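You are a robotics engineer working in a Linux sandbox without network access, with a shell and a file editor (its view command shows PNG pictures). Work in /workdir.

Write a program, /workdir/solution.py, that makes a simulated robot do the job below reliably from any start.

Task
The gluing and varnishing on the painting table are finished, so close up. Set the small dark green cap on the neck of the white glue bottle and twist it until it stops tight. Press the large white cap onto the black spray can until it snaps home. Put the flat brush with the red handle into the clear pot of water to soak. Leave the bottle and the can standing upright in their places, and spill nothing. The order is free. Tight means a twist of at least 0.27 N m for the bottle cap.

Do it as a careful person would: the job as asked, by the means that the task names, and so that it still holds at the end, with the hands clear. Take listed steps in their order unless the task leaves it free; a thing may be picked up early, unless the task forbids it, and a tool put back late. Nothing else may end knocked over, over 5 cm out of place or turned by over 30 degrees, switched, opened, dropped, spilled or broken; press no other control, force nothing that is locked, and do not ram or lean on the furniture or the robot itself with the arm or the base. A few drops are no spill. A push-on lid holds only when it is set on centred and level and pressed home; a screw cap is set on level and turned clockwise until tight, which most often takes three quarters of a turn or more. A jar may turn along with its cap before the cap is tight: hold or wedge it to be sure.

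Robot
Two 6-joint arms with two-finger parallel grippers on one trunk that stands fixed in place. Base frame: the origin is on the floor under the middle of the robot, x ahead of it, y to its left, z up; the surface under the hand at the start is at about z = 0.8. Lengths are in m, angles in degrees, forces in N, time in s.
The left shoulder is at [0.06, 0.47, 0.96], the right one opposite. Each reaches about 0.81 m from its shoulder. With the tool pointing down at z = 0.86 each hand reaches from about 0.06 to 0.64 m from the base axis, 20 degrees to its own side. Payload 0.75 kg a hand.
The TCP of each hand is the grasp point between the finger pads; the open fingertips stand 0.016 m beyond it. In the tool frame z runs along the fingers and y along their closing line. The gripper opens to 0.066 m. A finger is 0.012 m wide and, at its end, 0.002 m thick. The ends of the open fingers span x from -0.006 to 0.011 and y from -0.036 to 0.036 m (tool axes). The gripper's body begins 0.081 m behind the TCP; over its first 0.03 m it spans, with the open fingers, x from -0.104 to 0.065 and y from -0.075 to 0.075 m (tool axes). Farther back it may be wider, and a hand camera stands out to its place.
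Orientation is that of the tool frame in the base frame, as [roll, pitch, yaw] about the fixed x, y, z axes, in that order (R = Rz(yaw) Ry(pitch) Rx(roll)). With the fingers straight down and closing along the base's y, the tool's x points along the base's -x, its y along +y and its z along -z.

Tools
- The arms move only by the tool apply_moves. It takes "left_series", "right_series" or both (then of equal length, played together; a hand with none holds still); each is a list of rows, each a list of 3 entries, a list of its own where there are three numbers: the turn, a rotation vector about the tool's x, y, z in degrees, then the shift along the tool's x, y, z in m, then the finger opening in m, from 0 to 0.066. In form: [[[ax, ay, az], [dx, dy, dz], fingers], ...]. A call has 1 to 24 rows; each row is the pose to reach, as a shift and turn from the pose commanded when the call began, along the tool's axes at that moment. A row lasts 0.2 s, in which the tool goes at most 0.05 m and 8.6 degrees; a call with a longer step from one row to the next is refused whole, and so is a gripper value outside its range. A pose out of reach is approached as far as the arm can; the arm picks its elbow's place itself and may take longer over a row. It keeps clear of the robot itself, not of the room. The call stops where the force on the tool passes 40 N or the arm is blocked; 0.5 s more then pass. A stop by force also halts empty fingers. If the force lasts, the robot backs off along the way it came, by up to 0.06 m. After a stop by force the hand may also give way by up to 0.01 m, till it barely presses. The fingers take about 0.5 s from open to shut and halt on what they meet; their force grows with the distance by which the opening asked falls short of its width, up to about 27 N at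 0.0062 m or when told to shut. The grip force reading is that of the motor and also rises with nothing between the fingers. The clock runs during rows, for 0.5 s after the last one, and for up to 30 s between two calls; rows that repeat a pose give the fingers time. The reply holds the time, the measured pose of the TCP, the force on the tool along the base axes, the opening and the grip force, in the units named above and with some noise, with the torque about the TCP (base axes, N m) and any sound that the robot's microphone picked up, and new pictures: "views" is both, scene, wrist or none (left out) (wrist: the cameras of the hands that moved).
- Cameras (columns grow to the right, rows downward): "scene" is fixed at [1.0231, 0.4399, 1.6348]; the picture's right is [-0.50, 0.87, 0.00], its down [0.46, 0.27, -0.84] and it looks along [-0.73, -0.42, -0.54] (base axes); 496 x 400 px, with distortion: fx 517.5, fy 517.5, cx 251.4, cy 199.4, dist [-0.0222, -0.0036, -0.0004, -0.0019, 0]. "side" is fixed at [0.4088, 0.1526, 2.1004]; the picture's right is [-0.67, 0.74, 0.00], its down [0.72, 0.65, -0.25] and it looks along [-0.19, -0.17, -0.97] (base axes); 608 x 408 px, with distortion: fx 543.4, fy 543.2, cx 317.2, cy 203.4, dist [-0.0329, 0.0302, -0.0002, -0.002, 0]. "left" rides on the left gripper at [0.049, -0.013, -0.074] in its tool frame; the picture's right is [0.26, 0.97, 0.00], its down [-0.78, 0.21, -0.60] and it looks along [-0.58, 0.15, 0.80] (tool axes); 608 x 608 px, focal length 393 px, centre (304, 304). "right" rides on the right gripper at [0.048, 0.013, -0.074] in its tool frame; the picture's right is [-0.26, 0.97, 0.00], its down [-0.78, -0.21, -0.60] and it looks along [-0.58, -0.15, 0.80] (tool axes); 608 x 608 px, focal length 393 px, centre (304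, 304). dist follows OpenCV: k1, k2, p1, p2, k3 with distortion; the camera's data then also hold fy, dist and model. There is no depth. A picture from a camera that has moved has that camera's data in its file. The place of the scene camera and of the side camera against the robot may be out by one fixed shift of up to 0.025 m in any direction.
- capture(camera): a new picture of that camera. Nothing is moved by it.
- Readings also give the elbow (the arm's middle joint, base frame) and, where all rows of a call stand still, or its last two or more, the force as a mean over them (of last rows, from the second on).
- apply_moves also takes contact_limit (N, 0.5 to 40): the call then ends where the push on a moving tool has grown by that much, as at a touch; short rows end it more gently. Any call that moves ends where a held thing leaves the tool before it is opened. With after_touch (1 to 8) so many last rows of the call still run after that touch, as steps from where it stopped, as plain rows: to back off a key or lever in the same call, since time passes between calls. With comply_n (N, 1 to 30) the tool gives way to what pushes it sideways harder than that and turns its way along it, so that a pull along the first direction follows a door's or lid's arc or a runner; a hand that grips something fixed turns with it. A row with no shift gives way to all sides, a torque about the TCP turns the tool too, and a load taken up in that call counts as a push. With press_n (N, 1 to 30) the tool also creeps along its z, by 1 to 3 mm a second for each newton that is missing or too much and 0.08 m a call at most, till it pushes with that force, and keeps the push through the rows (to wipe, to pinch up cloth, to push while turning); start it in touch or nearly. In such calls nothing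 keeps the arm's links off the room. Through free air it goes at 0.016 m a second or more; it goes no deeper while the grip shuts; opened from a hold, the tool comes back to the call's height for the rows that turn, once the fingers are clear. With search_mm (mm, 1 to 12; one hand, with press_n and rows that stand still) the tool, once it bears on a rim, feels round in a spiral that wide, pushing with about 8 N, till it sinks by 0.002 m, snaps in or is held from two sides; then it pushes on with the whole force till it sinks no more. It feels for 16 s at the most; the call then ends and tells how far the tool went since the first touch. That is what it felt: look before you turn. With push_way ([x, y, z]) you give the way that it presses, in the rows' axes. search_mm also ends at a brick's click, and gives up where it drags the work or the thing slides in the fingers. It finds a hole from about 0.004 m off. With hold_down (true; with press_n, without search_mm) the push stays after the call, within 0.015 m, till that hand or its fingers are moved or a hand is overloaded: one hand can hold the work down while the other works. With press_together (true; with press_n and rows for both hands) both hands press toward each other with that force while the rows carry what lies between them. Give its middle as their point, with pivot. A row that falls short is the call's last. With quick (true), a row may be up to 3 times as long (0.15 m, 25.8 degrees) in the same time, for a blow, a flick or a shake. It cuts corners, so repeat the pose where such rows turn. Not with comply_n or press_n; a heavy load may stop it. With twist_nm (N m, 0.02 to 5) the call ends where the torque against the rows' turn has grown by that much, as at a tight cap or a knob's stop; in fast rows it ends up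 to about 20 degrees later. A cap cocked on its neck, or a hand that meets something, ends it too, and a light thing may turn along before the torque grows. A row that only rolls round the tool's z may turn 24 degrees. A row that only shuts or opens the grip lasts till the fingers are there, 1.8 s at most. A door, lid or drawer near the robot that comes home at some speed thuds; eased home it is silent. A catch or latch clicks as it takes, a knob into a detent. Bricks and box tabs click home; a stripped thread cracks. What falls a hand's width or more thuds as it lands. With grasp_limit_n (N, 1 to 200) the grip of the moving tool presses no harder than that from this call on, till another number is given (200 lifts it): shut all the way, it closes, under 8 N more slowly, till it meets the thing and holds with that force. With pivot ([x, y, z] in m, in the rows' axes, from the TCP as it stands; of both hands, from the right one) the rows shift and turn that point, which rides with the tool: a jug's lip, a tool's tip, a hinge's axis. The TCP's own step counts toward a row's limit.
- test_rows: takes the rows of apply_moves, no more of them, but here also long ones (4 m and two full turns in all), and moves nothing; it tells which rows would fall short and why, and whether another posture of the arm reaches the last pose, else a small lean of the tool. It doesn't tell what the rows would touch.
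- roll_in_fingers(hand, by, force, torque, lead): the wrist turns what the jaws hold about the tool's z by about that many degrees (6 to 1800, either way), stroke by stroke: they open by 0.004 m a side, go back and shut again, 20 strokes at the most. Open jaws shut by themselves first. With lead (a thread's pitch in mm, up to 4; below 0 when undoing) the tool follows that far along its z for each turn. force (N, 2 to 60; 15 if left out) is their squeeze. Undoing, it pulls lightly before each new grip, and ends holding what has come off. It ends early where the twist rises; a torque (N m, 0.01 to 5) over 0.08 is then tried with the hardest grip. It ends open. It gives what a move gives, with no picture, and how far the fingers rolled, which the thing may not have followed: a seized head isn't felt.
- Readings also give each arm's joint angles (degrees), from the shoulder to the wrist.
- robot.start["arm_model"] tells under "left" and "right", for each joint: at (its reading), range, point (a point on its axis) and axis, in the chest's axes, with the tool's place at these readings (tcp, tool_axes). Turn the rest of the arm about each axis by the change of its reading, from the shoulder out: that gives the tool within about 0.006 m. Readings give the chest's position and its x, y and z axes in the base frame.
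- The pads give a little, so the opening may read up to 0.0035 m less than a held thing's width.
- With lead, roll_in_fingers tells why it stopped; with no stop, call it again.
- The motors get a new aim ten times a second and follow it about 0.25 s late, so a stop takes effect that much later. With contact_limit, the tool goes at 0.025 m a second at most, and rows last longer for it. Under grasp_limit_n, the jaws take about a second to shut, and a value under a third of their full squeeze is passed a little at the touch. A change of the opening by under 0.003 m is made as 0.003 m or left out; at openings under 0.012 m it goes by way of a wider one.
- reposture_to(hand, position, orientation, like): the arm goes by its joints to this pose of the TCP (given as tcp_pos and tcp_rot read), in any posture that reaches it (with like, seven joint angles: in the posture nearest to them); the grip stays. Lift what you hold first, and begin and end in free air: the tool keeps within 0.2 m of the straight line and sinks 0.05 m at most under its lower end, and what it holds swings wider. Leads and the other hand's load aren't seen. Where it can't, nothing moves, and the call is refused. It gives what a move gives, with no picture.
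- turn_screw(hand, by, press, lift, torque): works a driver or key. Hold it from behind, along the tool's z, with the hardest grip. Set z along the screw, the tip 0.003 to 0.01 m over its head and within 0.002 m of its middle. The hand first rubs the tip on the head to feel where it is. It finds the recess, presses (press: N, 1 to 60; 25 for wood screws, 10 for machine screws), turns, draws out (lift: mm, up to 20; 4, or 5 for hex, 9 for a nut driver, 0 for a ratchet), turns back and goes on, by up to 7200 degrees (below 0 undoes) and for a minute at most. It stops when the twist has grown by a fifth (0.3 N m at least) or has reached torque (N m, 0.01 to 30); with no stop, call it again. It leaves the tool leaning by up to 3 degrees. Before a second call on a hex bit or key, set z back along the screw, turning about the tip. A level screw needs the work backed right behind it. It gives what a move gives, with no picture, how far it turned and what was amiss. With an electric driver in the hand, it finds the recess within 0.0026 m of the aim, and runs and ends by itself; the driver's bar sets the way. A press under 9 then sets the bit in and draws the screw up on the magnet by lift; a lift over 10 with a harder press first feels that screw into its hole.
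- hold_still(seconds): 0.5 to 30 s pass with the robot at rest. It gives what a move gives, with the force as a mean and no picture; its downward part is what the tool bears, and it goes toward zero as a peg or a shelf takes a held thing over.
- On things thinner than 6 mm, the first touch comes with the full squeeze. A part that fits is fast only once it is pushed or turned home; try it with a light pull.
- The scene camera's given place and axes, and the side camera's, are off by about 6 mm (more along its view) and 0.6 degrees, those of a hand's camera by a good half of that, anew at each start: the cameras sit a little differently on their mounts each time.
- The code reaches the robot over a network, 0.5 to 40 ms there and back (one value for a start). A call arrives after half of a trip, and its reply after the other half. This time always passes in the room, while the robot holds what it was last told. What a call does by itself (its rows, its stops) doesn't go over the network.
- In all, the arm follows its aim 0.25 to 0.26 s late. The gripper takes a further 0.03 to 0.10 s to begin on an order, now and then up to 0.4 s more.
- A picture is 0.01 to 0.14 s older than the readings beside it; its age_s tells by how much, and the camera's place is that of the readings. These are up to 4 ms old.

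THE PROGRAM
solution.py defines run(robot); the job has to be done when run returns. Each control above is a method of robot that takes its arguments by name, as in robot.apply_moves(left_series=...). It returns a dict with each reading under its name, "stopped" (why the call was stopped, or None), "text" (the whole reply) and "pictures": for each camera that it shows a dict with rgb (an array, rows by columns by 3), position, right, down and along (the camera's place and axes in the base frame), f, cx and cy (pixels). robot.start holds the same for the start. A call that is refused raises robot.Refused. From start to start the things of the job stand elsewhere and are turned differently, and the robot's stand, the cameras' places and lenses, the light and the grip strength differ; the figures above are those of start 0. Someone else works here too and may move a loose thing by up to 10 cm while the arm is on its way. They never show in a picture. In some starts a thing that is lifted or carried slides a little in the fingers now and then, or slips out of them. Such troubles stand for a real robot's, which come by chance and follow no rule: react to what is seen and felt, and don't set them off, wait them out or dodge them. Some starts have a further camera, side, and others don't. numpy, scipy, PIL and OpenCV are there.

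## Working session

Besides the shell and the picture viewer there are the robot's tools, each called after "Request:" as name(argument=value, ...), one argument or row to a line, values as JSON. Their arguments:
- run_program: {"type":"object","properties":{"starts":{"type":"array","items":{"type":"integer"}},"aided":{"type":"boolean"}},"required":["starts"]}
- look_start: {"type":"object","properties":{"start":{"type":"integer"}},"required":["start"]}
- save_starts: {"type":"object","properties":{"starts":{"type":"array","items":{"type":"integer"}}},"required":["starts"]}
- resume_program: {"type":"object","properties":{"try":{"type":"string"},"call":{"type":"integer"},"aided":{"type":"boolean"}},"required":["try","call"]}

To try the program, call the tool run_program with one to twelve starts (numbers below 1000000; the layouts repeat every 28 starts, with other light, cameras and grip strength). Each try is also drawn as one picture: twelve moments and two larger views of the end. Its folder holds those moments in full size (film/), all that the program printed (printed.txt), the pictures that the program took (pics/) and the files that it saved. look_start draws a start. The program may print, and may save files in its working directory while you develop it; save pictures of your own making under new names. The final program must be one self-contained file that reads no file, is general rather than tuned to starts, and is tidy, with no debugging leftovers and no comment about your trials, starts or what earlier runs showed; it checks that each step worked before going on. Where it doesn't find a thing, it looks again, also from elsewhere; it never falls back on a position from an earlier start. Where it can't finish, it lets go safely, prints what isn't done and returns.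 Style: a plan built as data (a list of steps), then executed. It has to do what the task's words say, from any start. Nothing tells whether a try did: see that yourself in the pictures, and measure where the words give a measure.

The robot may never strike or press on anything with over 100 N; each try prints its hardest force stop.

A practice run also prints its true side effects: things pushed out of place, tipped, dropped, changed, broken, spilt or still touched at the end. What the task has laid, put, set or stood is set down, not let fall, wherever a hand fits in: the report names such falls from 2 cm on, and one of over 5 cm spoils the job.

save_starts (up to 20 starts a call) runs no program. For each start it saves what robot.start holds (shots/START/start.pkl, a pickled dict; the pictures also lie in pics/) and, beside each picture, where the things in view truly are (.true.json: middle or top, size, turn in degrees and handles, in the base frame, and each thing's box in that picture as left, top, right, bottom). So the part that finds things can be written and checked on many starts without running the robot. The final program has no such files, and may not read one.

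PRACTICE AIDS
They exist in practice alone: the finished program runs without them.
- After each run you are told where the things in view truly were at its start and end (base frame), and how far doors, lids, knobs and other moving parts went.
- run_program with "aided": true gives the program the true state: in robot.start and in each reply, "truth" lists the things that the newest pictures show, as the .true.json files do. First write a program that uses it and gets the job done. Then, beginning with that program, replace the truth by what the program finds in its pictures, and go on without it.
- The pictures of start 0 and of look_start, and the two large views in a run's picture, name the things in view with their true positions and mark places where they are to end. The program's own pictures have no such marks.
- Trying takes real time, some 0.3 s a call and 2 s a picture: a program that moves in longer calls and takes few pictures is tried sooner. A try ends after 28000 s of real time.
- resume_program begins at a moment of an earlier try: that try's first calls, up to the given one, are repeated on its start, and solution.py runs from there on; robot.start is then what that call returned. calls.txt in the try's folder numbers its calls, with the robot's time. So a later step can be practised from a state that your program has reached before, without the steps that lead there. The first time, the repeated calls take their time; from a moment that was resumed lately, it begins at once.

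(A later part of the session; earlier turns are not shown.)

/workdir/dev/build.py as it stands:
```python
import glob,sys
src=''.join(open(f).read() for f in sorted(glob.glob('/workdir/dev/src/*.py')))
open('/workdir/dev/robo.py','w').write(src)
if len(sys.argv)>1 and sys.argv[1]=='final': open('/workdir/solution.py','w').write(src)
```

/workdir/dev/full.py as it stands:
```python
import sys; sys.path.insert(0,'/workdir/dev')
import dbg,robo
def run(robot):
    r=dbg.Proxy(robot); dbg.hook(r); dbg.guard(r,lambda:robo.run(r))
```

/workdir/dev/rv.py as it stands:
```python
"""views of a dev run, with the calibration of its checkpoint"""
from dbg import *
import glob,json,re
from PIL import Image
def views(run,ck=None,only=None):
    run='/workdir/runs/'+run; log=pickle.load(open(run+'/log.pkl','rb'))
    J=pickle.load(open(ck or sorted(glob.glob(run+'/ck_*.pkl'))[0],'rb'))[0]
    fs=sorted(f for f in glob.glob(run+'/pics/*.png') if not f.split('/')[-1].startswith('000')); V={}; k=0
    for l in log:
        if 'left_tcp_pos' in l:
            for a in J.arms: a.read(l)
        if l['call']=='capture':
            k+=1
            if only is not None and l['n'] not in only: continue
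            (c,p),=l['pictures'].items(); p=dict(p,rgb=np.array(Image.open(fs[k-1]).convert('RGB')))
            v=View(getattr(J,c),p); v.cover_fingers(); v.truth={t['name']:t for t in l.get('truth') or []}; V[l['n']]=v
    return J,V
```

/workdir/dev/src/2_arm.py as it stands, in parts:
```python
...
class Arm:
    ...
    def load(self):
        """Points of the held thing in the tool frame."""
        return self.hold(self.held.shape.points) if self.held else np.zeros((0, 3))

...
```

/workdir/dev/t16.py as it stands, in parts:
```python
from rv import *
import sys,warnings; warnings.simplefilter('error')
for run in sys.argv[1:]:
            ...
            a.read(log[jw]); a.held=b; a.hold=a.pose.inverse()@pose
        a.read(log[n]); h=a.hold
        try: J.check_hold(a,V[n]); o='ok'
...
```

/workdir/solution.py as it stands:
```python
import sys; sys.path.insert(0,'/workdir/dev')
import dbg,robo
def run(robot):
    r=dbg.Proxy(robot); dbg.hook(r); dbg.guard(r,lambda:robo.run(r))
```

```bash
cd /workdir/dev; sed -i "s/warnings.simplefilter('error')/warnings.simplefilter('error',RuntimeWarning)/; s/a.read(log\[n\]); h=a.hold/a.read(log[n-1] if 'left_tcp_pos' in log[n-1] else log[n-2]); h=a.hold/" t16.py; OMP_NUM_THREADS=1 timeout 500 python t16.py 037_start126 039_start135 039_start117 034_start101 2>&1 | cut -c1-150
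```

```text
037_start126 85 ok eye 45 [-3.8 -0.6  3.8] -0.9 | old sup 0.91 [17.2, 1.2, 6.2] [-0.6, 22.1, -0.4]
037_start126 90 ok eye 36 [ 5.  -0.3  0.3] 5.0 | old sup 0.94 [-5.5, -0.7, 8.9] [0.4, -0.2, 0.8]
037_start126 92 ok eye 36 [ 0.3 -0.9 -0.9] -0.0 | old sup 0.93 [-3.9, 1.9, 7.0] [-1.0, -0.0, -0.4]
037_start126 95 ok eye 36 [-0.3  0.   0.6] 0.0 | old sup 0.92 [-3.2, 1.5, 5.8] [-0.7, 0.0, -0.3]
037_start126 99 ok eye 36 [ 0.1 -0.   0.3] 0.2 | old sup 0.92 [-1.6, 0.9, 2.7] [-0.4, -0.0, -0.2]
037_start126 100 ok eye 35 [0.  0.  0.2] 0.1 | old sup 0.94 [-1.3, 0.8, 2.2] [-0.3, -0.0, -0.3]
037_start126 164 ok eye 76 [ 2.  -0.1 -1.9] 0.4 | old sup 0.82 [1.9, -0.1, -1.8] [-0.0, 0.4, -0.2]
037_start126 167 ok eye 76 [ 0.1 -0.1  0.2] 0.4 | old sup 0.79 [0.1, -0.1, 0.2] [0.3, 0.3, -0.0]
037_start126 170 ok eye 76 [-0.1  0.   0. ] -0.0 | old sup 0.8 [-0.1, 0.0, 0.1] [0.2, -0.0, -0.1]
039_start135 80 ok eye 63 [ 2.8  0.1 -5.7] 3.0 | old sup 0.73 [2.8, 0.1, -5.7] [0.7, 3.0, 0.6]
039_start135 83 ok eye 63 [ 0.1 -0.  -0.2] 0.0 | old sup 0.71 [0.4, 0.1, -0.8] [0.2, 0.5, 0.2]
039_start135 86 ok eye 62 [ 0.4  0.1 -0.9] 0.4 | old sup 0.72 [0.3, 0.1, -0.9] [0.2, 0.9, 0.3]
039_start135 88 ok eye 63 [-0.4 -0.1  0.6] 0.0 | old sup 0.67 [-0.0, 0.0, -0.1] [0.1, 0.2, 0.0]
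039_start135 90 ok eye 63 [-0. -0. -0.] 0.0 | old sup 0.76 [-9.4, 0.6, -13.4] [0.7, 36.2, 0.2]
039_start135 91 ok eye 63 [-0.  -0.   0.1] 0.0 | old sup 0.83 [1.6, 0.5, -2.4] [0.0, -0.2, 0.6]
039_start135 101 TROUBLE eye 63 [0. 0. 0.] 0.0 | old sup 0.75 [-12.3, 0.1, 19.0] [-0.9, -0.9, 1.4]
039_start135 164 ok eye 48 [ 4.4 -0.1  2.1] 4.9 | old sup 0.5 [4.3, -0.2, 2.1] [0.0, 4.9, -0.3]
039_start135 168 ok eye 49 [-0.5 -0.4  1. ] 0.0 | old sup 0.5 [0.3, -0.3, 0.7] [0.3, 0.6, 0.2]
039_start135 173 ok eye 49 [-0. -0. -0.] 0.0 | old sup 0.52 [0.7, -0.1, -0.1] [0.2, 0.5, 0.1]
039_start117 84 ok eye 82 [-3.5 -0.6 -2.9] -0.0 | old sup 0.8 [-3.4, -0.7, -3.2] [-0.0, 0.7, -0.4]
039_start117 88 ok eye 83 [0.6 0.2 1. ] -0.0 | old sup 0.74 [0.8, -0.3, -1.9] [-0.6, 10.2, -2.3]
039_start117 91 ok eye 83 [ 0.   0.1 -0.2] -0.7 | old sup 0.79 [-3.5, -0.9, -5.9] [-0.7, 10.8, -2.2]
039_start117 94 ok eye 70 [ 0.3 -0.8 -9.3] 17.9 | old sup 0.87 [-0.1, -0.2, -6.0] [0.0, 6.1, 0.0]
039_start117 96 ok eye 63 [-0.5 -0.2 -5.2] 5.8 | old sup 0.85 [-0.3, -0.1, -5.0] [0.1, 5.3, 0.2]
039_start117 97 ok eye 62 [-0.1 -0.1 -0.4] 0.5 | old sup 0.87 [-0.2, -0.1, -0.7] [-0.1, 0.8, -0.2]
039_start117 122 ok eye 90 [-0.7 -0.8 -2.4] 0.9 | old sup 0.89 [-0.6, -0.8, -2.5] [0.1, 0.9, -0.1]
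039_start117 124 ok eye 87 [ 1.2 -0.3 -4.4] 5.0 | old sup 0.85 [1.2, -0.3, -4.4] [-0.0, 4.8, -0.2]
039_start117 127 ok eye 90 [-1.1 -0.1  4.9] -6.5 | old sup 0.86 [-1.1, -0.1, 4.8] [-0.2, -6.3, -0.2]
039_start117 137 ok eye 89 [-0.2  1.  -1.8] 2.0 | old sup 0.89 [-0.5, 1.2, 2.6] [-0.3, -4.0, 1.2]
039_start117 198 ok eye 89 [0.1 0.8 0.2] -0.1 | old sup 0.86 [0.1, 0.7, 0.0] [-0.0, -0.1, -1.0]
039_start117 200 ok eye 92 [-1.5 -0.4  4.9] -5.8 | old sup 0.86 [-1.5, -0.4, 4.9] [-0.1, -5.7, -0.5]
039_start117 202 ok eye 92 [-0.1  0.2  0.6] 0.0 | old sup 0.89 [0.2, 0.1, -0.3] [-0.1, 0.9, 0.0]
039_start117 208 ok eye 92 [ 0.5 -0.  -1.3] 1.4 | old sup 0.91 [0.5, -0.0, -1.3] [0.1, 1.4, 0.0]
034_start101 89 ok eye 74 [-1.2  1.8 -2. ] -1.4 | old sup 0.82 [-1.1, 1.7, -2.0] [-0.3, -1.4, 0.4]
034_start101 90 ok eye 74 [-0.   0.   0.3] -0.0 | old sup 0.83 [-0.6, 0.1, 0.8] [-0.1, -0.6, 0.2]
034_start101 157 ok eye 74 [-0.7  0.1 -0.9] -1.1 | old sup 0.83 [-0.6, 0.1, -1.0] [-0.0, -1.1, 0.4]
034_start101 158 ok eye 74 [-0. -0. -0.] -0.0 | old sup 0.82 [-0.2, 0.0, 0.2] [-0.1, -0.2, 0.1]
034_start101 222 ok eye 70 [-1.   1.2 -0.2] 0.0 | old sup 0.78 [-0.7, 1.1, -0.6] [-0.2, 0.2, 0.3]
034_start101 223 ok eye 70 [ 0.5 -0.1 -0.4] 0.2 | old sup 0.8 [0.3, -0.1, -0.2] [-0.0, -0.0, 0.1]
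034_start101 282 ok eye 71 [-1.1  1.8 -2.1] -0.6 | old sup 0.78 [-1.4, 1.8, -1.8] [-0.3, -0.9, 0.4]
034_start101 283 ok eye 72 [-0.1  0.   0.4] -0.0 | old sup 0.76 [-0.5, 0.1, 0.8] [-0.1, -0.5, 0.2]
034_start101 348 ok eye 73 [-1.2  1.  -2.3] -1.2 | old sup 0.78 [-0.9, 1.0, -2.5] [-0.1, -1.0, 0.5]
034_start101 349 ok eye 73 [0.  0.1 0.4] -0.0 | old sup 0.81 [-0.7, 0.1, 0.9] [-0.1, -0.8, 0.2]
034_start101 423 ok eye 71 [-0.4  2.2 -3. ] -0.4 | old sup 0.76 [-0.7, 2.3, -2.5] [-0.3, -0.9, 0.9]
034_start101 424 ok eye 75 [-0.6  0.1  1. ] -1.3 | old sup 0.83 [-0.6, 0.1, 0.8] [-0.0, -1.0, 0.4]
```

```bash
cd /workdir/runs; grep -nE "^ *(20[0-9]|21[0-4]) " 039_start117/dev.txt | cut -c1-200; python - <<'E'
import pickle,glob,numpy as np
np.set_printoptions(linewidth=200,suppress=True)
log=pickle.load(open('039_start117/log.pkl','rb'))
for l in log:
    if 205<=l['n']<=212 and 'left_tcp_pos' in l and 'left_series' in l['kw']:
        s=l['kw'].get('left_series')
        print(l['n'],l['time_s'],l['left_tcp_pos'],l['left_tcp_rot'],l['left_joint angles'],l['left_wrist_force'],l['left_moment'],len(s),[ (np.round(np.array(r[1])*1e3,1).tolist(),np.round(r[0],1).tolist()) for r in s[-1:]])
        print('   ',[x for x in l['text'].split('\n') if not x.startswith(('left_','right_','chest','time_s'))])
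E
```

```text
99:200 hold brush sup 0.86 p [49.9, -1.3, 27.3] change [-1.5, -0.4, 4.9] [-0.1, -5.7, -0.5] w 0.0158 truth ([0.298, 0.068, 1.064], 95.0, 55)
100:200 locate pot 1 True sup 0.63 p [0.4188, -0.034, 0.801] moved [-0.4, 0.5, -0.8] err [5.8, 1.0]
101:202 hold brush sup 0.89 p [50.1, -1.3, 27.0] change [0.2, 0.1, -0.3] [-0.1, 0.9, 0.0] w 0.0158 truth ([0.261, 0.038, 1.078], 175.0, 49)
102:202 locate pot 1 True sup 0.58 p [0.4204, -0.0351, 0.8005] moved [1.7, -1.1, -0.5] err [7.4, -0.1]
103:207 reach left [0.4495, -0.0687, 1.0846] calls 5 err [-1.2, -0.5, 5.1] [0.8, -1.7, 0.4] q [55.0, 31.0, 57.0, -7.0, 37.0, 7.0]
104:208 hold brush sup 0.91 p [50.3, -1.2, 26.6] change [0.5, -0.0, -1.3] [0.1, 1.4, 0.0] w 0.0158 truth ([0.445, -0.07, 1.024], 129.0, 75)
105:208 gone? pot 0 0.91 ([0.413, -0.035, 0.86], 14.0, 0)
106:214 reach left [0.4397, -0.0572, 0.9565] calls 6 err [-0.2, 0.1, 0.6] [-0.0, -0.2, -0.5] q [56.0, 32.0, 81.0, -23.0, 13.0, 26.0]
205 374.6 [0.4468, -0.07, 1.0707] [178.0, 52.3, 128.4] [56.0, 31.4, 0.0, 57.1, -8.5, 39.8, 9.3] [15.1, -22.2, 4.3] [-0.07, 0.12, -0.01] 1 [([2.1, 0.9, -1.7], [-0.1, 0.5, 0.1])]
    ["left joints allow a turn about the tool's z of: [180.0, -160.0]"]
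206 375.6 [0.4504, -0.0713, 1.0753] [177.8, 53.9, 128.1] [55.8, 31.4, 0.0, 57.1, -8.7, 38.1, 9.1] [6.3, -10.1, -1.3] [0.25, 0.24, 0.09] 2 [([-7.9, -0.1, -0.2], [0.0, -2.3, 0.1])]
    ["left joints allow a turn about the tool's z of: [180.0, -160.0]"]
207 376.5 [0.4487, -0.0737, 1.077] [178.5, 54.4, 127.8] [55.8, 31.3, 0.0, 57.1, -7.3, 37.6, 7.9] [8.6, -14.5, 1.4] [0.39, 0.2, 0.09] 2 [([-0.8, -2.7, -0.0], [0.8, -0.2, -0.0])]
    ["left joints allow a turn about the tool's z of: [180.0, -160.0]"]
209 382.3 [0.4378, -0.0581, 0.9608] [178.5, 55.4, 128.7] [56.1, 31.4, 0.0, 80.3, -22.8, 14.2, 24.8] [0.2, 1.7, 5.0] [0.01, 0.06, 0.04] 24 [([131.7, -3.7, 66.1], [-0.6, 1.8, -0.0])]
    ["left joints allow a turn about the tool's z of: [200.0, -150.0]"]
210 383.2 [0.4347, -0.0594, 0.9534] [177.4, 54.5, 127.6] [56.5, 31.9, 0.0, 80.3, -24.1, 14.7, 25.8] [-0.3, 0.1, 3.9] [-0.28, -0.19, -0.21] 2 [([8.6, -1.3, 4.1], [-0.2, 1.1, 0.3])]
    ["left joints allow a turn about the tool's z of: [200.0, -150.0]"]
211 384.0 [0.4344, -0.0591, 0.951] [178.1, 54.2, 128.2] [56.4, 32.1, 0.0, 80.4, -22.9, 14.6, 24.9] [-2.3, 0.3, 5.2] [0.44, 0.11, 0.12] 1 [([1.0, 1.5, 0.8], [0.1, -0.0, -0.4])]
    ["left joints allow a turn about the tool's z of: [200.0, -150.0]"]
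212 384.9 [0.4372, -0.0571, 0.9511] [178.4, 54.4, 129.6] [56.4, 32.1, 0.0, 80.4, -26.4, 14.8, 29.1] [2.7, -5.4, 4.5] [-0.39, 0.1, -0.05] 2 [([1.0, 2.7, -0.0], [-0.8, 0.3, 0.1])]
    ["left joints allow a turn about the tool's z of: [200.0, -150.0]"]
```

```bash
cd /workdir/runs; grep -n -B7 -A6 "fell short" 039_start117/dev.txt | cut -c1-200
```

```text
66-122 hold brush sup 0.89 p [51.8, -0.2, 22.8] change [-0.6, -0.8, -2.5] [0.1, 0.9, -0.1] w 0.0158 truth ([0.402, 0.099, 0.847], 176.0, 0)
67-122 ===== dip_brush 207.9
68-124 hold brush sup 0.85 p [53.0, -0.5, 18.4] change [1.2, -0.3, -4.4] [-0.0, 4.8, -0.2] w 0.0158 truth ([0.272, 0.056, 1.074], 110.0, 48)
69-124 locate pot 1 True sup 0.59 p [0.4191, -0.0343, 0.801] moved [-0.5, 0.5, -0.4] err [6.1, 0.7]
70-126 reach left [0.4342, -0.0739, 1.0844] calls 2 err [-1.7, -0.1, -0.5] [-0.2, -0.3, 0.2] q [50.0, 26.0, 70.0, 45.0, 25.0, -51.0]
71-127 hold brush sup 0.86 p [51.9, -0.6, 23.2] change [-1.1, -0.1, 4.8] [-0.2, -6.3, -0.2] w 0.0158 truth ([0.431, -0.077, 1.028], 107.0, 80)
72-127 gone? pot 0 0.86 ([0.413, -0.035, 0.86], 14.0, 0)
73:128 !!!!! Trouble('the left arm fell short')
74-128 brush fit 0.8625 [0.4335, -0.074, 1.0292] ([0.431, -0.072, 0.976], 94.0, 80)
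75-128 ===== make_safe 225.6
76-132 reach left [0.4324, -0.07, 1.0532] calls 4 err [-1.7, -0.4, 2.3] [-0.2, -1.1, -0.2] q [50.0, 27.0, 79.0, 76.0, 18.0, -83.0]
77-133 reach left [0.433, -0.0727, 1.0741] calls 1 err [0.9, -0.0, 0.2] [0.1, 0.0, 0.2] q [50.0, 26.0, 77.0, 67.0, 19.0, -74.0]
78-134 reach left [0.4329, -0.0726, 1.0931] calls 1 err [1.4, -0.3, 0.4] [0.0, -0.0, -0.1] q [50.0, 25.0, 75.0, 59.0, 20.0, -65.0]
79-137 hold brush sup 0.89 p [51.8, 0.3, 21.0] change [-0.5, 1.2, 2.6] [-0.3, -4.0, 1.2] w 0.0158 truth ([0.406, 0.098, 0.846], 175.0, 9)
```

```bash
cd /workdir/runs; python - <<'E'
import pickle,glob,numpy as np
np.set_printoptions(linewidth=200,suppress=True)
log=pickle.load(open('039_start117/log.pkl','rb'))
for l in log:
    if 125<=l['n']<=133 and 'left_tcp_pos' in l and 'left_series' in l['kw']:
        s=l['kw'].get('left_series')
        print(l['n'],l['time_s'],l['left_tcp_pos'],l['left_tcp_rot'],l['left_joint angles'],l['left_wrist_force'],l['left_moment'],len(s),[ (np.round(np.array(r[1])*1e3,1).tolist(),np.round(r[0],1).tolist()) for r in s[-1:]], [t['centre'] for t in l.get('truth') or [] if t['name']=='brush pot'])
        print('   ',[x for x in l['text'].split('\n') if not x.startswith(('left_','right_','chest','time_s'))])
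E
```

```text
125 218.8 [0.4248, -0.0735, 1.0893] [179.4, 65.4, 108.9] [50.8, 25.5, 0.0, 70.8, 43.6, 26.3, -49.3] [-13.2, 13.8, -1.9] [0.32, 0.16, -0.28] 19 [([-95.7, 100.4, 127.2], [0.9, -28.5, 0.2])] [[0.413, -0.035, 0.86]]
    ["left joints allow a turn about the tool's z of: [120.0, -220.0]"]
126 219.7 [0.4283, -0.0769, 1.0803] [179.6, 65.1, 109.2] [50.7, 26.7, 0.0, 70.3, 44.1, 25.9, -49.8] [-10.1, 11.9, -1.0] [0.23, 0.15, -0.29] 2 [([8.2, 2.2, 8.1], [0.1, 0.6, -0.3])] [[0.413, -0.035, 0.86]]
    ["left joints allow a turn about the tool's z of: [120.0, -220.0]"]
128 225.6 [0.4254, -0.0737, 1.0291] [177.2, 69.2, 106.9] [50.6, 27.7, 0.0, 81.2, 80.9, 18.5, -88.8] [7.0, -10.3, 15.5] [-0.09, -0.06, -0.48] 24 [([86.1, -0.6, 26.5], [0.0, 0.2, 0.2])] [[0.413, -0.035, 0.86]]
    ["left joints allow a turn about the tool's z of: [90.0, -260.0]"]
129 227.3 [0.4278, -0.0674, 1.0225] [178.2, 66.1, 108.2] [50.2, 27.6, 0.0, 80.8, 69.9, 19.1, -77.9] [-9.0, 7.7, -2.0] [-0.11, -0.14, 0.38] 6 [([-38.1, 1.0, -17.1], [-0.4, -1.8, 0.6])] [[0.413, -0.035, 0.86]]
    ["left joints allow a turn about the tool's z of: [100.0, -250.0]"]
130 228.9 [0.4284, -0.0729, 1.0369] [178.1, 68.0, 107.8] [50.4, 27.6, 0.0, 79.2, 71.1, 19.3, -78.5] [-2.7, 1.7, -6.6] [-0.08, -0.06, 0.27] 4 [([-26.0, -3.8, -6.0], [0.1, -2.9, 0.4])] [[0.413, -0.035, 0.86]]
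    ["left joints allow a turn about the tool's z of: [90.0, -250.0]"]
131 229.9 [0.4256, -0.0738, 1.0438] [177.7, 68.5, 107.4] [50.6, 27.0, 0.0, 79.1, 70.7, 19.2, -78.0] [5.0, -3.8, -5.1] [0.13, 0.1, -0.39] 2 [([-10.9, -2.2, -4.7], [-0.2, -1.1, 0.3])] [[0.413, -0.035, 0.86]]
    ["left joints allow a turn about the tool's z of: [90.0, -250.0]"]
132 230.8 [0.4261, -0.0764, 1.0496] [177.3, 70.2, 107.2] [50.8, 27.0, 0.0, 79.1, 75.4, 18.7, -82.4] [4.1, -6.0, -4.6] [0.08, 0.01, -0.05] 2 [([-4.5, 0.2, -0.1], [-0.1, -1.3, 0.0])] [[0.413, -0.035, 0.86]]
    ["left joints allow a turn about the tool's z of: [90.0, -260.0]"]
133 232.5 [0.4263, -0.0761, 1.0682] [176.9, 70.0, 106.7] [50.8, 26.0, 0.0, 77.0, 66.5, 19.7, -73.1] [-1.0, -0.2, -7.6] [-0.11, -0.13, 0.39] 6 [([-19.0, 0.5, -6.7], [-0.0, 0.1, 0.0])] [[0.413, -0.035, 0.86]]
    ["left joints allow a turn about the tool's z of: [100.0, -250.0]"]
```

```bash
cd /workdir/dev; python build.py; cp full.py ../solution.py; awk 'length>100' robo.py
```

```text
(no output)
```

Request:
run_program(
  starts=[131,135,126,138,139,140,141,142,143,144,145,146],
  aided=true,
)

```text
start 131: the program ran to its end; ended at 870 s after 477 calls; force stops 0; side effects: none; picture: runs/040_start131/film.png
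truly, at the start (base frame, m): glue bottle middle [0.484, 0.021, 0.878], turned -132.0 degrees; spray can middle [0.387, -0.221, 0.905], turned 23.0 degrees; small brush middle [0.313, -0.068, 0.805], turned -99.0 degrees; brush pot middle [0.472, -0.097, 0.86], turned -148.0 degrees; spray nozzle middle [0.387, -0.221, 1.022], slid to -0.0 (shut 0.0, open 0.003); spray can cap middle [0.41, -0.31, 0.827], turned -90.0 degrees; bottle cap middle [0.39, 0.13, 0.809], turned -90.0 degrees
truly, at the end (base frame, m): glue bottle middle [0.48, 0.023, 0.878], turned -135.0 degrees; spray can middle [0.389, -0.216, 0.905], turned 24.0 degrees; small brush middle [0.493, -0.087, 0.893], turned -159.0 degrees; brush pot middle [0.472, -0.097, 0.86], turned -148.0 degrees; spray can cap middle [0.389, -0.216, 1.016], turned -98.0 degrees; spray nozzle middle [0.389, -0.216, 1.022], slid to -0.0 (shut 0.0, open 0.003); bottle cap middle [0.328, -0.139, 0.809], turned -74.0 degrees
truly, parts that move: spray nozzle slides from 0 (shut) to 3 (open) mm: -0 at the start, -0 to -0 on the way, -0 at the end
Trouble while trying to set the green cap on the glue bottle: the bottle cap did not stay on.
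Trouble while trying to set the green cap on the glue bottle: did not find the bottle cap.
Trouble while trying to set the green cap on the glue bottle: did not find the bottle cap.
Trouble while trying to set the green cap on the glue bottle: did not find the bottle cap.
Trouble while trying to set the green cap on the glue bottle: did not find the bottle cap.
Trouble while trying to set the green cap on the glue bottle: did not find the bottle cap.
Trouble while trying to put the glue bottle back in its place: the left arm cannot make the move.
Not done: set the green cap on the glue bottle; twist the green cap tight.

start 135: the program ran to its end; ended at 819 s after 421 calls; force stops 0; side effects: none; picture: runs/040_start135/film.png
truly, at the start (base frame, m): glue bottle middle [0.43, 0.081, 0.878], turned 84.0 degrees; spray can middle [0.466, -0.232, 0.905], turned -168.0 degrees; small brush middle [0.286, -0.073, 0.805], turned 118.0 degrees; brush pot middle [0.441, -0.108, 0.86], turned -152.0 degrees; spray nozzle middle [0.466, -0.232, 1.022], slid to -0.0 (shut 0.0, open 0.003); spray can cap middle [0.36, -0.26, 0.827], turned -90.0 degrees; bottle cap middle [0.34, 0.18, 0.809], turned -90.0 degrees
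truly, at the end (base frame, m): glue bottle middle [0.429, 0.082, 0.878], turned 78.0 degrees; spray can middle [0.466, -0.232, 0.905], turned -168.0 degrees; small brush middle [0.467, -0.101, 0.896], turned -173.0 degrees; brush pot middle [0.441, -0.108, 0.86], turned -152.0 degrees; spray can cap middle [0.466, -0.232, 1.016], turned -125.0 degrees; spray nozzle middle [0.466, -0.232, 1.022], slid to -0.0 (shut 0.0, open 0.003); bottle cap middle [0.429, 0.082, 0.951], turned 112.0 degrees
truly, parts that move: spray nozzle slides from 0 (shut) to 3 (open) mm: -0 at the start, -0 to -0 on the way, -0 at the end
Trouble while trying to put the brush into the pot: there is no clear way for the brush.
Trouble while trying to put the brush into the pot: it found no way there; nothing moved.
Trouble while trying to put the brush into the pot: it found no way there; nothing moved.
The painting table is closed up.

start 126: the program ran to its end; ended at 976 s after 531 calls; force stops 1, the hardest at 43 N; side effects: spray matt was pushed out of place; picture: runs/040_start126/film.png
truly, at the start (base frame, m): glue bottle middle [0.413, 0.069, 0.878], turned 42.0 degrees; spray can middle [0.315, -0.202, 0.905], turned -2.0 degrees; small brush middle [0.279, -0.055, 0.805], turned 85.0 degrees; brush pot middle [0.388, -0.039, 0.86], turned 105.0 degrees; spray nozzle middle [0.315, -0.202, 1.022], slid to -0.0 (shut 0.0, open 0.003); spray can cap middle [0.31, -0.31, 0.827], turned -90.0 degrees; bottle cap middle [0.29, 0.13, 0.809], turned -90.0 degrees
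truly, at the end (base frame, m): glue bottle middle [0.413, 0.068, 0.878], turned 39.0 degrees; spray can middle [0.339, -0.291, 0.905], turned -21.0 degrees; small brush middle [0.403, -0.024, 0.892], turned -141.0 degrees; brush pot middle [0.388, -0.039, 0.86], turned 105.0 degrees; spray can cap middle [0.339, -0.291, 1.016], turned -100.0 degrees; spray nozzle middle [0.339, -0.291, 1.022], slid to -0.0 (shut 0.0, open 0.003); bottle cap middle [0.413, 0.068, 0.951], turned 87.0 degrees
truly, parts that move: spray nozzle slides from 0 (shut) to 3 (open) mm: -0 at the start, -0 to -0 on the way, -0 at the end
Trouble while trying to press the white cap onto the spray can: did not find the can.
Trouble while trying to press the white cap onto the spray can: did not find the can.
Trouble while trying to press the white cap onto the spray can: did not find the can.
Trouble while trying to press the white cap onto the spray can: did not find the can.
Trouble while trying to press the white cap onto the spray can: did not find the can.
Trouble while trying to press the white cap onto the spray can: did not find the can.
Not done: press the white cap onto the spray can.

start 138: the program ran to its end; ended at 1237 s after 644 calls; force stops 0; side effects: brush small on the floor; picture: runs/040_start138/film.png
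truly, at the start (base frame, m): glue bottle middle [0.36, 0.246, 0.878], turned -67.0 degrees; spray can middle [0.388, -0.163, 0.905], turned -156.0 degrees; small brush middle [0.261, 0.135, 0.805], turned -82.0 degrees; brush pot middle [0.405, -0.004, 0.86], turned 118.0 degrees; spray nozzle middle [0.388, -0.163, 1.022], slid to -0.0 (shut 0.0, open 0.003); bottle cap middle [0.34, 0.18, 0.809], turned -90.0 degrees; spray can cap middle [0.36, -0.26, 0.827], turned -90.0 degrees
truly, at the end (base frame, m): glue bottle middle [0.36, 0.248, 0.878], turned -70.0 degrees; spray can middle [0.383, -0.159, 0.905], turned -155.0 degrees; small brush middle [0.265, 0.034, 0.039], turned -153.0 degrees; brush pot middle [0.405, -0.004, 0.86], turned 118.0 degrees; bottle cap middle [0.36, 0.248, 0.951], turned 55.0 degrees; spray can cap middle [0.383, -0.159, 1.016], turned -58.0 degrees; spray nozzle middle [0.383, -0.159, 1.022], slid to -0.0 (shut 0.0, open 0.003)
truly, parts that move: spray nozzle slides from 0 (shut) to 3 (open) mm: -0 at the start, -0 to -0 on the way, -0 at the end
Trouble while trying to put the brush into the pot: stopped in row 6 (left hand): the held thing left the tool; the commanded pose is now the measured one.
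Trouble while trying to put the brush into the pot: stopped in row 11 (left hand): the held thing left the tool; the commanded pose is now the measured one.
Trouble while trying to put the brush into the pot: could not make sure where the brush is.
Trouble while trying to put the brush into the pot: could not make sure where the brush is.
Trouble while trying to put the brush into the pot: could not make sure where the brush is.
Trouble while trying to put the brush into the pot: could not make sure where the brush is.
Not done: put the brush into the pot.

start 139: the program ran to its end; ended at 423 s after 278 calls; force stops 0; side effects: none; picture: runs/040_start139/film.png
truly, at the start (base frame, m): glue bottle middle [0.409, 0.252, 0.878], turned -137.0 degrees; spray can middle [0.415, -0.23, 0.905], turned -10.0 degrees; small brush middle [0.261, -0.044, 0.805], turned 101.0 degrees; brush pot middle [0.38, -0.029, 0.86], turned 46.0 degrees; spray nozzle middle [0.415, -0.23, 1.022], slid to -0.0 (shut 0.0, open 0.003); spray can cap middle [0.31, -0.26, 0.827], turned -90.0 degrees; bottle cap middle [0.29, 0.18, 0.809], turned -90.0 degrees
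truly, at the end (base frame, m): glue bottle middle [0.408, 0.253, 0.878], turned -138.0 degrees; spray can middle [0.415, -0.23, 0.905], turned -10.0 degrees; small brush middle [0.4, -0.017, 0.894], turned -142.0 degrees; brush pot middle [0.38, -0.029, 0.86], turned 46.0 degrees; spray can cap middle [0.415, -0.23, 1.016], turned -123.0 degrees; spray nozzle middle [0.415, -0.23, 1.022], slid to -0.0 (shut 0.0, open 0.003); bottle cap middle [0.408, 0.253, 0.951], turned 107.0 degrees
truly, parts that move: spray nozzle slides from 0 (shut) to 3 (open) mm: -0 at the start, -0 to -0 on the way, -0 at the end
The painting table is closed up.

start 140: the program ran to its end; ended at 344 s after 204 calls; force stops 0; side effects: none; picture: runs/040_start140/film.png
truly, at the start (base frame, m): glue bottle middle [0.346, 0.194, 0.878], turned 95.0 degrees; spray can middle [0.325, -0.206, 0.905], turned 14.0 degrees; small brush middle [0.27, -0.053, 0.805], turned -90.0 degrees; brush pot middle [0.364, -0.086, 0.86], turned -105.0 degrees; spray nozzle middle [0.325, -0.206, 1.022], slid to -0.0 (shut 0.0, open 0.003); spray can cap middle [0.31, -0.31, 0.827], turned -90.0 degrees; bottle cap middle [0.29, 0.13, 0.809], turned -90.0 degrees
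truly, at the end (base frame, m): glue bottle middle [0.348, 0.196, 0.878], turned 95.0 degrees; spray can middle [0.325, -0.206, 0.905], turned 14.0 degrees; small brush middle [0.387, -0.099, 0.895], turned 155.0 degrees; brush pot middle [0.364, -0.086, 0.86], turned -105.0 degrees; spray can cap middle [0.325, -0.206, 1.016], turned -78.0 degrees; spray nozzle middle [0.325, -0.206, 1.022], slid to -0.0 (shut 0.0, open 0.003); bottle cap middle [0.348, 0.196, 0.951], turned 24.0 degrees
truly, parts that move: spray nozzle slides from 0 (shut) to 3 (open) mm: -0 at the start, -0 to -0 on the way, -0 at the end
The painting table is closed up.

start 141: the program ran to its end; ended at 529 s after 318 calls; force stops 0; side effects: none; picture: runs/040_start141/film.png
truly, at the start (base frame, m): glue bottle middle [0.396, 0.223, 0.878], turned 85.0 degrees; spray can middle [0.415, -0.164, 0.905], turned -87.0 degrees; small brush middle [0.321, -0.005, 0.805], turned 90.0 degrees; brush pot middle [0.404, 0.009, 0.86], turned -3.0 degrees; spray nozzle middle [0.415, -0.164, 1.022], slid to -0.0 (shut 0.0, open 0.003); bottle cap middle [0.29, 0.18, 0.809], turned -90.0 degrees; spray can cap middle [0.31, -0.26, 0.827], turned -90.0 degrees
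truly, at the end (base frame, m): glue bottle middle [0.394, 0.224, 0.878], turned 85.0 degrees; spray can middle [0.415, -0.164, 0.905], turned -87.0 degrees; small brush middle [0.422, 0.025, 0.894], turned -139.0 degrees; brush pot middle [0.404, 0.009, 0.86], turned -3.0 degrees; bottle cap middle [0.394, 0.224, 0.951], turned 123.0 degrees; spray can cap middle [0.415, -0.164, 1.016], turned -60.0 degrees; spray nozzle middle [0.415, -0.164, 1.022], slid to -0.0 (shut 0.0, open 0.003)
truly, parts that move: spray nozzle slides from 0 (shut) to 3 (open) mm: -0 at the start, -0 to -0 on the way, -0 at the end
The painting table is closed up.

start 142: the program ran to its end; ended at 533 s after 319 calls; force stops 0; side effects: none; picture: runs/040_start142/film.png
truly, at the start (base frame, m): glue bottle middle [0.427, 0.229, 0.878], turned 172.0 degrees; spray can middle [0.464, -0.196, 0.905], turned 35.0 degrees; small brush middle [0.31, 0.044, 0.805], turned 71.0 degrees; brush pot middle [0.435, 0.003, 0.86], turned -16.0 degrees; spray nozzle middle [0.464, -0.196, 1.022], slid to -0.0 (shut 0.0, open 0.003); bottle cap middle [0.34, 0.18, 0.809], turned -90.0 degrees; spray can cap middle [0.36, -0.26, 0.827], turned -90.0 degrees
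truly, at the end (base frame, m): glue bottle middle [0.428, 0.229, 0.878], turned 172.0 degrees; spray can middle [0.464, -0.196, 0.905], turned 35.0 degrees; small brush middle [0.452, 0.024, 0.897], turned -129.0 degrees; brush pot middle [0.435, 0.003, 0.86], turned -16.0 degrees; bottle cap middle [0.428, 0.229, 0.951], turned 72.0 degrees; spray can cap middle [0.464, -0.196, 1.016], turned -130.0 degrees; spray nozzle middle [0.464, -0.196, 1.022], slid to -0.0 (shut 0.0, open 0.003)
truly, parts that move: spray nozzle slides from 0 (shut) to 3 (open) mm: -0 at the start, -0 to -0 on the way, -0 at the end
Trouble while trying to put the brush into the pot: the brush is not where it was.
The painting table is closed up.

start 143: the program ran to its end; ended at 419 s after 277 calls; force stops 0; side effects: none; picture: runs/040_start143/film.png
truly, at the start (base frame, m): glue bottle middle [0.404, 0.104, 0.878], turned 84.0 degrees; spray can middle [0.46, -0.204, 0.905], turned 50.0 degrees; small brush middle [0.315, -0.14, 0.805], turned 100.0 degrees; brush pot middle [0.419, -0.064, 0.86], turned -90.0 degrees; spray nozzle middle [0.46, -0.204, 1.022], slid to -0.0 (shut 0.0, open 0.003); spray can cap middle [0.36, -0.31, 0.827], turned -90.0 degrees; bottle cap middle [0.34, 0.13, 0.809], turned -90.0 degrees
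truly, at the end (base frame, m): glue bottle middle [0.404, 0.105, 0.878], turned 75.0 degrees; spray can middle [0.46, -0.204, 0.905], turned 50.0 degrees; small brush middle [0.437, -0.046, 0.895], turned -131.0 degrees; brush pot middle [0.419, -0.064, 0.86], turned -90.0 degrees; spray can cap middle [0.46, -0.204, 1.016], turned -67.0 degrees; spray nozzle middle [0.46, -0.204, 1.022], slid to -0.0 (shut 0.0, open 0.003); bottle cap middle [0.404, 0.105, 0.951], turned 74.0 degrees
truly, parts that move: spray nozzle slides from 0 (shut) to 3 (open) mm: -0 at the start, -0 to -0 on the way, -0 at the end
The painting table is closed up.

start 144: the program ran to its end; ended at 409 s after 249 calls; force stops 0; side effects: none; picture: runs/040_start144/film.png
truly, at the start (base frame, m): glue bottle middle [0.4, 0.054, 0.878], turned -131.0 degrees; spray can middle [0.468, -0.268, 0.905], turned 172.0 degrees; small brush middle [0.292, -0.032, 0.805], turned -67.0 degrees; brush pot middle [0.452, -0.129, 0.86], turned -79.0 degrees; spray nozzle middle [0.468, -0.268, 1.022], slid to -0.0 (shut 0.0, open 0.003); spray can cap middle [0.36, -0.31, 0.827], turned -90.0 degrees; bottle cap middle [0.34, 0.13, 0.809], turned -90.0 degrees
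truly, at the end (base frame, m): glue bottle middle [0.404, 0.056, 0.878], turned -131.0 degrees; spray can middle [0.467, -0.268, 0.905], turned 172.0 degrees; small brush middle [0.479, -0.12, 0.897], turned -155.0 degrees; brush pot middle [0.452, -0.129, 0.86], turned -79.0 degrees; spray can cap middle [0.467, -0.268, 1.016], turned -130.0 degrees; spray nozzle middle [0.467, -0.268, 1.022], slid to -0.0 (shut 0.0, open 0.003); bottle cap middle [0.404, 0.056, 0.951], turned 50.0 degrees
truly, parts that move: spray nozzle slides from 0 (shut) to 3 (open) mm: -0 at the start, -0 to -0 on the way, -0 at the end
The painting table is closed up.

start 145: the program ran to its end; ended at 531 s after 323 calls; force stops 0; side effects: none; picture: runs/040_start145/film.png
truly, at the start (base frame, m): glue bottle middle [0.424, 0.248, 0.878], turned -2.0 degrees; spray can middle [0.301, -0.168, 0.905], turned 130.0 degrees; small brush middle [0.356, 0.06, 0.805], turned 179.0 degrees; brush pot middle [0.413, -0.035, 0.86], turned 14.0 degrees; spray nozzle middle [0.301, -0.168, 1.022], slid to -0.0 (shut 0.0, open 0.003); bottle cap middle [0.34, 0.18, 0.809], turned -90.0 degrees; spray can cap middle [0.36, -0.26, 0.827], turned -90.0 degrees
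truly, at the end (base frame, m): glue bottle middle [0.424, 0.248, 0.878], turned -2.0 degrees; spray can middle [0.301, -0.168, 0.905], turned 130.0 degrees; small brush middle [0.426, -0.06, 0.896], turned 109.0 degrees; brush pot middle [0.413, -0.035, 0.86], turned 14.0 degrees; spray can cap middle [0.301, -0.168, 1.016], turned -113.0 degrees; spray nozzle middle [0.301, -0.168, 1.022], slid to -0.0 (shut 0.0, open 0.003); bottle cap middle [0.424, 0.248, 0.951], turned 50.0 degrees
truly, parts that move: spray nozzle slides from 0 (shut) to 3 (open) mm: -0 at the start, -0 to -0 on the way, -0 at the end
Trouble while trying to put the brush into the pot: the brush is not where it was.
The painting table is closed up.

start 146: the program ran to its end; ended at 1256 s after 680 calls; force stops 0; side effects: none; picture: runs/040_start146/film.png
truly, at the start (base frame, m): glue bottle middle [0.407, 0.226, 0.878], turned -3.0 degrees; spray can middle [0.401, -0.171, 0.905], turned 129.0 degrees; small brush middle [0.246, -0.034, 0.805], turned -74.0 degrees; brush pot middle [0.37, -0.042, 0.86], turned 124.0 degrees; spray nozzle middle [0.401, -0.171, 1.022], slid to -0.0 (shut 0.0, open 0.003); bottle cap middle [0.29, 0.18, 0.809], turned -90.0 degrees; spray can cap middle [0.31, -0.26, 0.827], turned -90.0 degrees
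truly, at the end (base frame, m): glue bottle middle [0.389, 0.173, 0.878], turned -3.0 degrees; spray can middle [0.401, -0.171, 0.905], turned 129.0 degrees; small brush middle [0.377, -0.053, 0.887], turned 122.0 degrees; brush pot middle [0.37, -0.042, 0.86], turned 124.0 degrees; spray can cap middle [0.401, -0.171, 1.016], turned -52.0 degrees; spray nozzle middle [0.401, -0.171, 1.022], slid to -0.0 (shut 0.0, open 0.003); bottle cap middle [0.387, 0.172, 0.959], turned -76.0 degrees
truly, parts that move: spray nozzle slides from 0 (shut) to 3 (open) mm: -0 at the start, -0 to -0 on the way, -0 at the end
Trouble while trying to set the green cap on the glue bottle: the bottle cap did not stay on.
Trouble while trying to set the green cap on the glue bottle: did not find the bottle cap.
Trouble while trying to set the green cap on the glue bottle: did not find the bottle cap.
Trouble while trying to set the green cap on the glue bottle: did not find the bottle cap.
Trouble while trying to set the green cap on the glue bottle: did not find the bottle cap.
Trouble while trying to set the green cap on the glue bottle: did not find the bottle cap.
Trouble while trying to put the glue bottle back in its place: the jaws missed the bottle.
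Trouble while trying to put the glue bottle back in its place: the jaws missed the bottle.
Trouble while trying to put the glue bottle back in its place: the jaws missed the bottle.
Trouble while trying to put the glue bottle back in its place: the jaws missed the bottle.
Trouble while trying to put the glue bottle back in its place: the jaws missed the bottle.
Trouble while trying to put the glue bottle back in its place: the jaws missed the bottle.
Not done: set the green cap on the glue bottle; twist the green cap tight; put the glue bottle back in its place.
```

```bash
cd /workdir/runs; for s in 131 146; do echo "#### $s"; awk '/===== set_bottle_cap/{f=1} f{print} /!!!!!/{if(f){exit}}' 040_start$s/dev.txt | cut -c1-175 | tail -32; done
```

```text
#### 131
172 ===== set_bottle_cap 284.6
174 hold bottle cap sup 0.88 p [-1.3, 0.3, 17.2] change [-0.1, 0.1, 0.1] [0.1, -0.3, -0.0] w 0.028 truth ([0.367, 0.056, 1.017], -82.0, 0)
174 locate bottle 1 True sup 0.76 p [0.342, 0.0291, 0.8017] moved [2.2, -0.6, -0.6] err [-1.0, 3.1]
176 reach left [0.3411, 0.03, 0.9909] calls 2 err [-0.8, -0.8, -0.4] [-0.1, -0.5, -0.1] q [58.0, 35.0, 50.0, -0.0, 94.0, 0.0]
177 hold bottle cap sup 0.8 p [-1.2, 0.2, 17.3] change [0.1, -0.1, 0.1] [0.2, -0.1, 0.0] w 0.028 truth ([0.342, 0.027, 0.986], -82.0, 1)
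177 gone? bottle 0 0.77 ([0.343, 0.026, 0.878], -131.0, 0)
182 reach left [0.3412, 0.03, 0.979] calls 5 err [0.4, -0.4, 1.4] [0.4, 0.1, -0.3] q [57.0, 35.0, 53.0, 0.0, 92.0, 0.0]
183 reach left [0.3406, 0.0301, 0.9777] calls 1 err [0.1, -0.1, -0.2] [-0.0, -0.0, 0.0] q [57.0, 35.0, 53.0, 0.0, 92.0, 0.0]
184 press (2,) p [0.3403, 0.0307, 0.9705] F [14.0, -22.9, 8.1] Mz 0.04 q6 0
185 press (1, 5) p [0.3404, 0.0306, 0.9704] F [12.9, -22.2, 8.1] Mz 0.02 q6 0
186 jaws left 0.048 -> 0.048 at [0.3403, 0.0308, 0.97]
188 reach left [0.3404, 0.0306, 1.0204] calls 2 err [-0.2, -0.0, 1.6] [-0.0, 0.1, 0.1] q [57.0, 36.0, 44.0, 0.0, 99.0, 0.0]
189 presence bottle capped 0.45 ([0.343, 0.026, 0.878], -131.0, 0)
189 presence bottle  0.64 ([0.343, 0.026, 0.878], -131.0, 0)
189 !!!!! Trouble('the bottle cap did not stay on')
#### 146
188 gone? bottle 0 0.77 ([0.385, 0.169, 0.878], -3.0, 0)
194 reach left [0.385, 0.1656, 0.982] calls 6 err [0.2, -0.1, 1.5] [0.2, -0.1, -0.4] q [43.0, 18.0, 81.0, -0.0, 81.0, 1.0]
195 reach left [0.3849, 0.1657, 0.9804] calls 1 err [0.0, -0.0, 0.1] [-0.0, 0.0, 0.1] q [43.0, 18.0, 81.0, -0.0, 81.0, 1.0]
196 press (2,) p [0.385, 0.1655, 0.9749] F [2.1, -3.2, 9.7] Mz 0.05 q6 0
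197 press (3,) p [0.3851, 0.1655, 0.9747] F [5.2, -4.4, 12.5] Mz 0.0 q6 0
198 press (4,) p [0.3862, 0.1647, 0.9747] F [9.8, -9.1, 18.8] Mz 0.0 q6 0
200 reach left [0.3849, 0.1657, 0.9834] calls 2 err [0.9, -0.6, -0.3] [0.4, 0.4, -0.1] q [43.0, 18.0, 80.0, 0.0, 82.0, 1.0]
202 reach left [0.3842, 0.1663, 0.9804] calls 2 err [-0.3, 0.4, 1.1] [0.0, -0.0, 0.0] q [43.0, 18.0, 81.0, -0.0, 81.0, 1.0]
203 press (2,) p [0.3842, 0.1664, 0.9747] F [14.4, -11.7, 8.6] Mz -0.04 q6 1
204 press (3,) p [0.3847, 0.1659, 0.9747] F [1.4, -1.5, 8.1] Mz 0.04 q6 1
205 press (4,) p [0.3841, 0.1663, 0.9747] F [-6.1, 5.3, 6.6] Mz 0.01 q6 1
209 reach left [0.3842, 0.1663, 0.9834] calls 4 err [-0.1, 1.4, 2.2] [-0.1, 0.5, -0.0] q [43.0, 18.0, 81.0, -0.0, 82.0, 0.0]
210 reach left [0.385, 0.1644, 0.9804] calls 1 err [-0.6, -0.2, -0.8] [-0.0, -0.5, 0.1] q [43.0, 18.0, 81.0, -0.0, 81.0, 1.0]
211 press (2,) p [0.3849, 0.1637, 0.9752] F [13.0, -11.7, 9.0] Mz 0.02 q6 1
212 press (3,) p [0.3844, 0.1638, 0.9754] F [-0.8, 0.2, 1.1] Mz -0.03 q6 1
213 press (4,) p [0.3849, 0.1638, 0.9746] F [-4.3, 3.2, 4.2] Mz 0.01 q6 1
217 reach left [0.385, 0.1644, 0.9834] calls 4 err [-0.9, 0.0, -2.4] [0.0, -0.8, -0.1] q [43.0, 18.0, 81.0, -0.0, 81.0, 1.0]
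219 reach left [0.3858, 0.1669, 0.9804] calls 2 err [0.3, 0.1, -0.9] [0.3, -0.3, 0.0] q [43.0, 18.0, 81.0, -0.0, 81.0, 0.0]
220 press (2,) p [0.3855, 0.1671, 0.9752] F [3.4, -2.9, 5.3] Mz 0.01 q6 0
221 press (3,) p [0.3863, 0.1667, 0.9744] F [-1.7, 0.7, 5.3] Mz 0.01 q6 0
222 press (4,) p [0.3863, 0.167, 0.9741] F [9.3, -8.3, 17.5] Mz -0.04 q6 0
224 reach left [0.3858, 0.1669, 0.9834] calls 2 err [0.3, 0.8, -0.6] [-0.2, 0.5, -0.3] q [43.0, 18.0, 80.0, -0.0, 82.0, 1.0]
231 reach left [0.3831, 0.1653, 0.9804] calls 7 err [0.6, 0.3, -2.1] [-0.3, -0.2, -0.6] q [44.0, 17.0, 82.0, -1.0, 81.0, 2.0]
232 press (2,) p [0.3835, 0.1648, 0.9787] F [12.2, -10.6, 5.0] Mz 0.01 q6 1
233 press (3,) p [0.3827, 0.1656, 0.974] F [9.0, -8.1, 9.3] Mz -0.04 q6 1
234 press (4,) p [0.3826, 0.1657, 0.974] F [10.3, -9.8, 17.2] Mz -0.02 q6 2
235 press (1, 5) p [0.3813, 0.1667, 0.9743] F [-2.3, 1.8, 2.3] Mz -0.01 q6 2
236 jaws left 0.048 -> 0.0475 at [0.3806, 0.1676, 0.973]
239 reach left [0.3813, 0.1667, 1.0243] calls 3 err [-0.5, 0.2, -1.3] [0.0, -0.1, 0.0] q [44.0, 16.0, 76.0, -0.0, 88.0, 1.0]
240 presence bottle capped 0.22 ([0.385, 0.169, 0.878], -2.0, 0)
240 presence bottle  0.63 ([0.385, 0.169, 0.878], -2.0, 0)
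240 !!!!! Trouble('the bottle cap did not stay on')
```

```bash
cd /workdir/runs; grep -E "LOCATE|!!!|>>|=====|hold |locate" 040_start126/dev.txt | cut -c1-170 | head -40
```

```text
  0 ===== survey 0.0
 33 LOCATE bottle 16 True sup 0.64 p [0.4077, 0.0686, 0.7993] moved None err [-5.3, -0.4]
 33 LOCATE bottle cap 16 True sup 0.7 p [0.284, 0.1291, 0.8003] moved None err [-6.0, -0.9]
 33 LOCATE can 16 True sup 0.56 p [0.3101, -0.2033, 0.8008] moved None err [-4.9, -1.3]
 33 LOCATE can cap 16 True sup 0.68 p [0.3045, -0.3108, 0.8018] moved None err [-5.5, -0.8]
 33 LOCATE pot 16 True sup 0.51 p [0.3828, -0.0399, 0.8008] moved None err [-5.2, -0.9]
 33 LOCATE brush 16 True sup 0.66 p [0.2737, -0.0574, 0.8012] moved None err [-5.3, -2.4]
 33 ===== take_can_cap 63.6
 35 locate can cap 1 True sup 0.89 p [0.3058, -0.3112, 0.8005] moved [1.4, -0.4, -1.3] err [-4.2, -1.2]
 42 locate can cap 1 True sup 0.86 p [0.3063, -0.3112, 0.7999] moved [0.5, -0.0, -0.6] err [-3.7, -1.2]
 49 hold can cap sup 0.92 p [13.0, 0.1, 40.6] change [-1.6, -0.0, -0.3] [-0.5, 0.6, 0.1] w 0.0647 truth ([0.312, -0.309, 0.852], -91.0, 0)
 49 ===== press_can_cap 99.0
 52 hold can cap sup 0.83 p [13.8, 0.1, 43.0] change [0.9, 0.1, 2.6] [-0.3, -2.1, 0.1] w 0.0638 truth ([0.239, -0.13, 1.129], -81.0, 4)
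 52 locate can 1 True sup 0.61 p [0.3111, -0.2021, 0.7985] moved [1.0, 1.3, -2.2] err [-3.9, -0.1]
 55 hold can cap sup 0.88 p [13.6, 0.1, 47.5] change [-0.5, 0.1, 3.8] [-0.6, -4.3, 0.1] w 0.0638 truth ([0.315, -0.203, 1.064], -82.0, 6)
 65    >> apply_moves ['heard: snap']
 70 hold can cap sup 0.82 p [14.8, -0.1, 46.5] change [0.6, -0.1, -1.5] [-0.2, -2.0, 0.1] w 0.0638 truth ([0.239, -0.129, 1.133], -82.0, 3)
 70 locate can 1 False sup 0.2 p [0.2958, -0.1763, 0.7984] moved [-15.4, 25.7, -0.2] err [52.8, -52.3]
105 LOCATE bottle 14 True sup 0.48 p [0.4075, 0.069, 0.7996] moved [-0.2, 0.4, 0.3] err [-5.5, -0.0]
105 LOCATE bottle cap 14 True sup 0.69 p [0.2839, 0.1292, 0.8007] moved [-0.1, 0.1, 0.5] err [-6.1, -0.8]
105 LOCATE can 14 False sup 0.09 p [0.3125, -0.2001, 0.8025] moved [1.4, 2.0, 3.9] err [31.5, 141.9]
105 LOCATE pot 14 True sup 0.36 p [0.3822, -0.0386, 0.8012] moved [-0.6, 1.3, 0.4] err [-5.8, 0.4]
105 LOCATE brush 14 True sup 0.6 p [0.2734, -0.0568, 0.8015] moved [-0.3, 0.6, 0.2] err [-5.6, -1.8]
105 !!!!! Trouble('did not find the can')
105 ===== make_safe 207.4
106    >> apply_moves ['stopped in row 12 (right hand): the force on the tool passed its limit at 43 N (the readings are from after the stop); the commanded pose is now t
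147 LOCATE bottle 14 True sup 0.67 p [0.4079, 0.0685, 0.7992] moved [0.5, -0.5, -0.3] err [-5.1, -0.5]
147 LOCATE bottle cap 14 True sup 0.69 p [0.2841, 0.129, 0.8004] moved [0.2, -0.2, -0.3] err [-5.9, -1.0]
147 LOCATE can 14 False sup 0.13 p [0.3134, -0.1956, 0.798] moved [2.3, 6.4, -0.5] err [-25.6, 95.4]
147 LOCATE can cap 14 True sup 0.43 p [0.3075, -0.4628, 0.7998] moved [-5.1, -151.6, -178.1] err [-31.5, -171.8]
147 LOCATE pot 14 True sup 0.58 p [0.3826, -0.0398, 0.801] moved [0.4, -1.1, -0.1] err [-5.4, -0.8]
147 LOCATE brush 14 True sup 0.66 p [0.2739, -0.0572, 0.8011] moved [0.4, -0.5, -0.3] err [-5.1, -2.2]
147 ===== make_safe 302.5
179 LOCATE bottle 14 True sup 0.68 p [0.4079, 0.0685, 0.7993] moved [-0.1, 0.0, 0.1] err [-5.1, -0.5]
179 LOCATE bottle cap 14 True sup 0.7 p [0.284, 0.1289, 0.8003] moved [-0.0, -0.0, -0.1] err [-6.0, -1.1]
179 LOCATE can 14 False sup 0.13 p [0.3143, -0.1998, 0.7949] moved [3.2, 2.2, -3.6] err [-24.7, 91.2]
179 LOCATE can cap 14 True sup 0.32 p [0.3114, -0.4639, 0.8001] moved [3.9, -1.1, 0.3] err [-27.6, -172.9]
179 LOCATE pot 14 True sup 0.55 p [0.3825, -0.0399, 0.8006] moved [-0.2, -0.1, -0.4] err [-5.5, -0.9]
179 LOCATE brush 14 True sup 0.65 p [0.2737, -0.0574, 0.801] moved [-0.1, -0.1, -0.2] err [-5.3, -2.4]
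179 ===== make_safe 375.1
```

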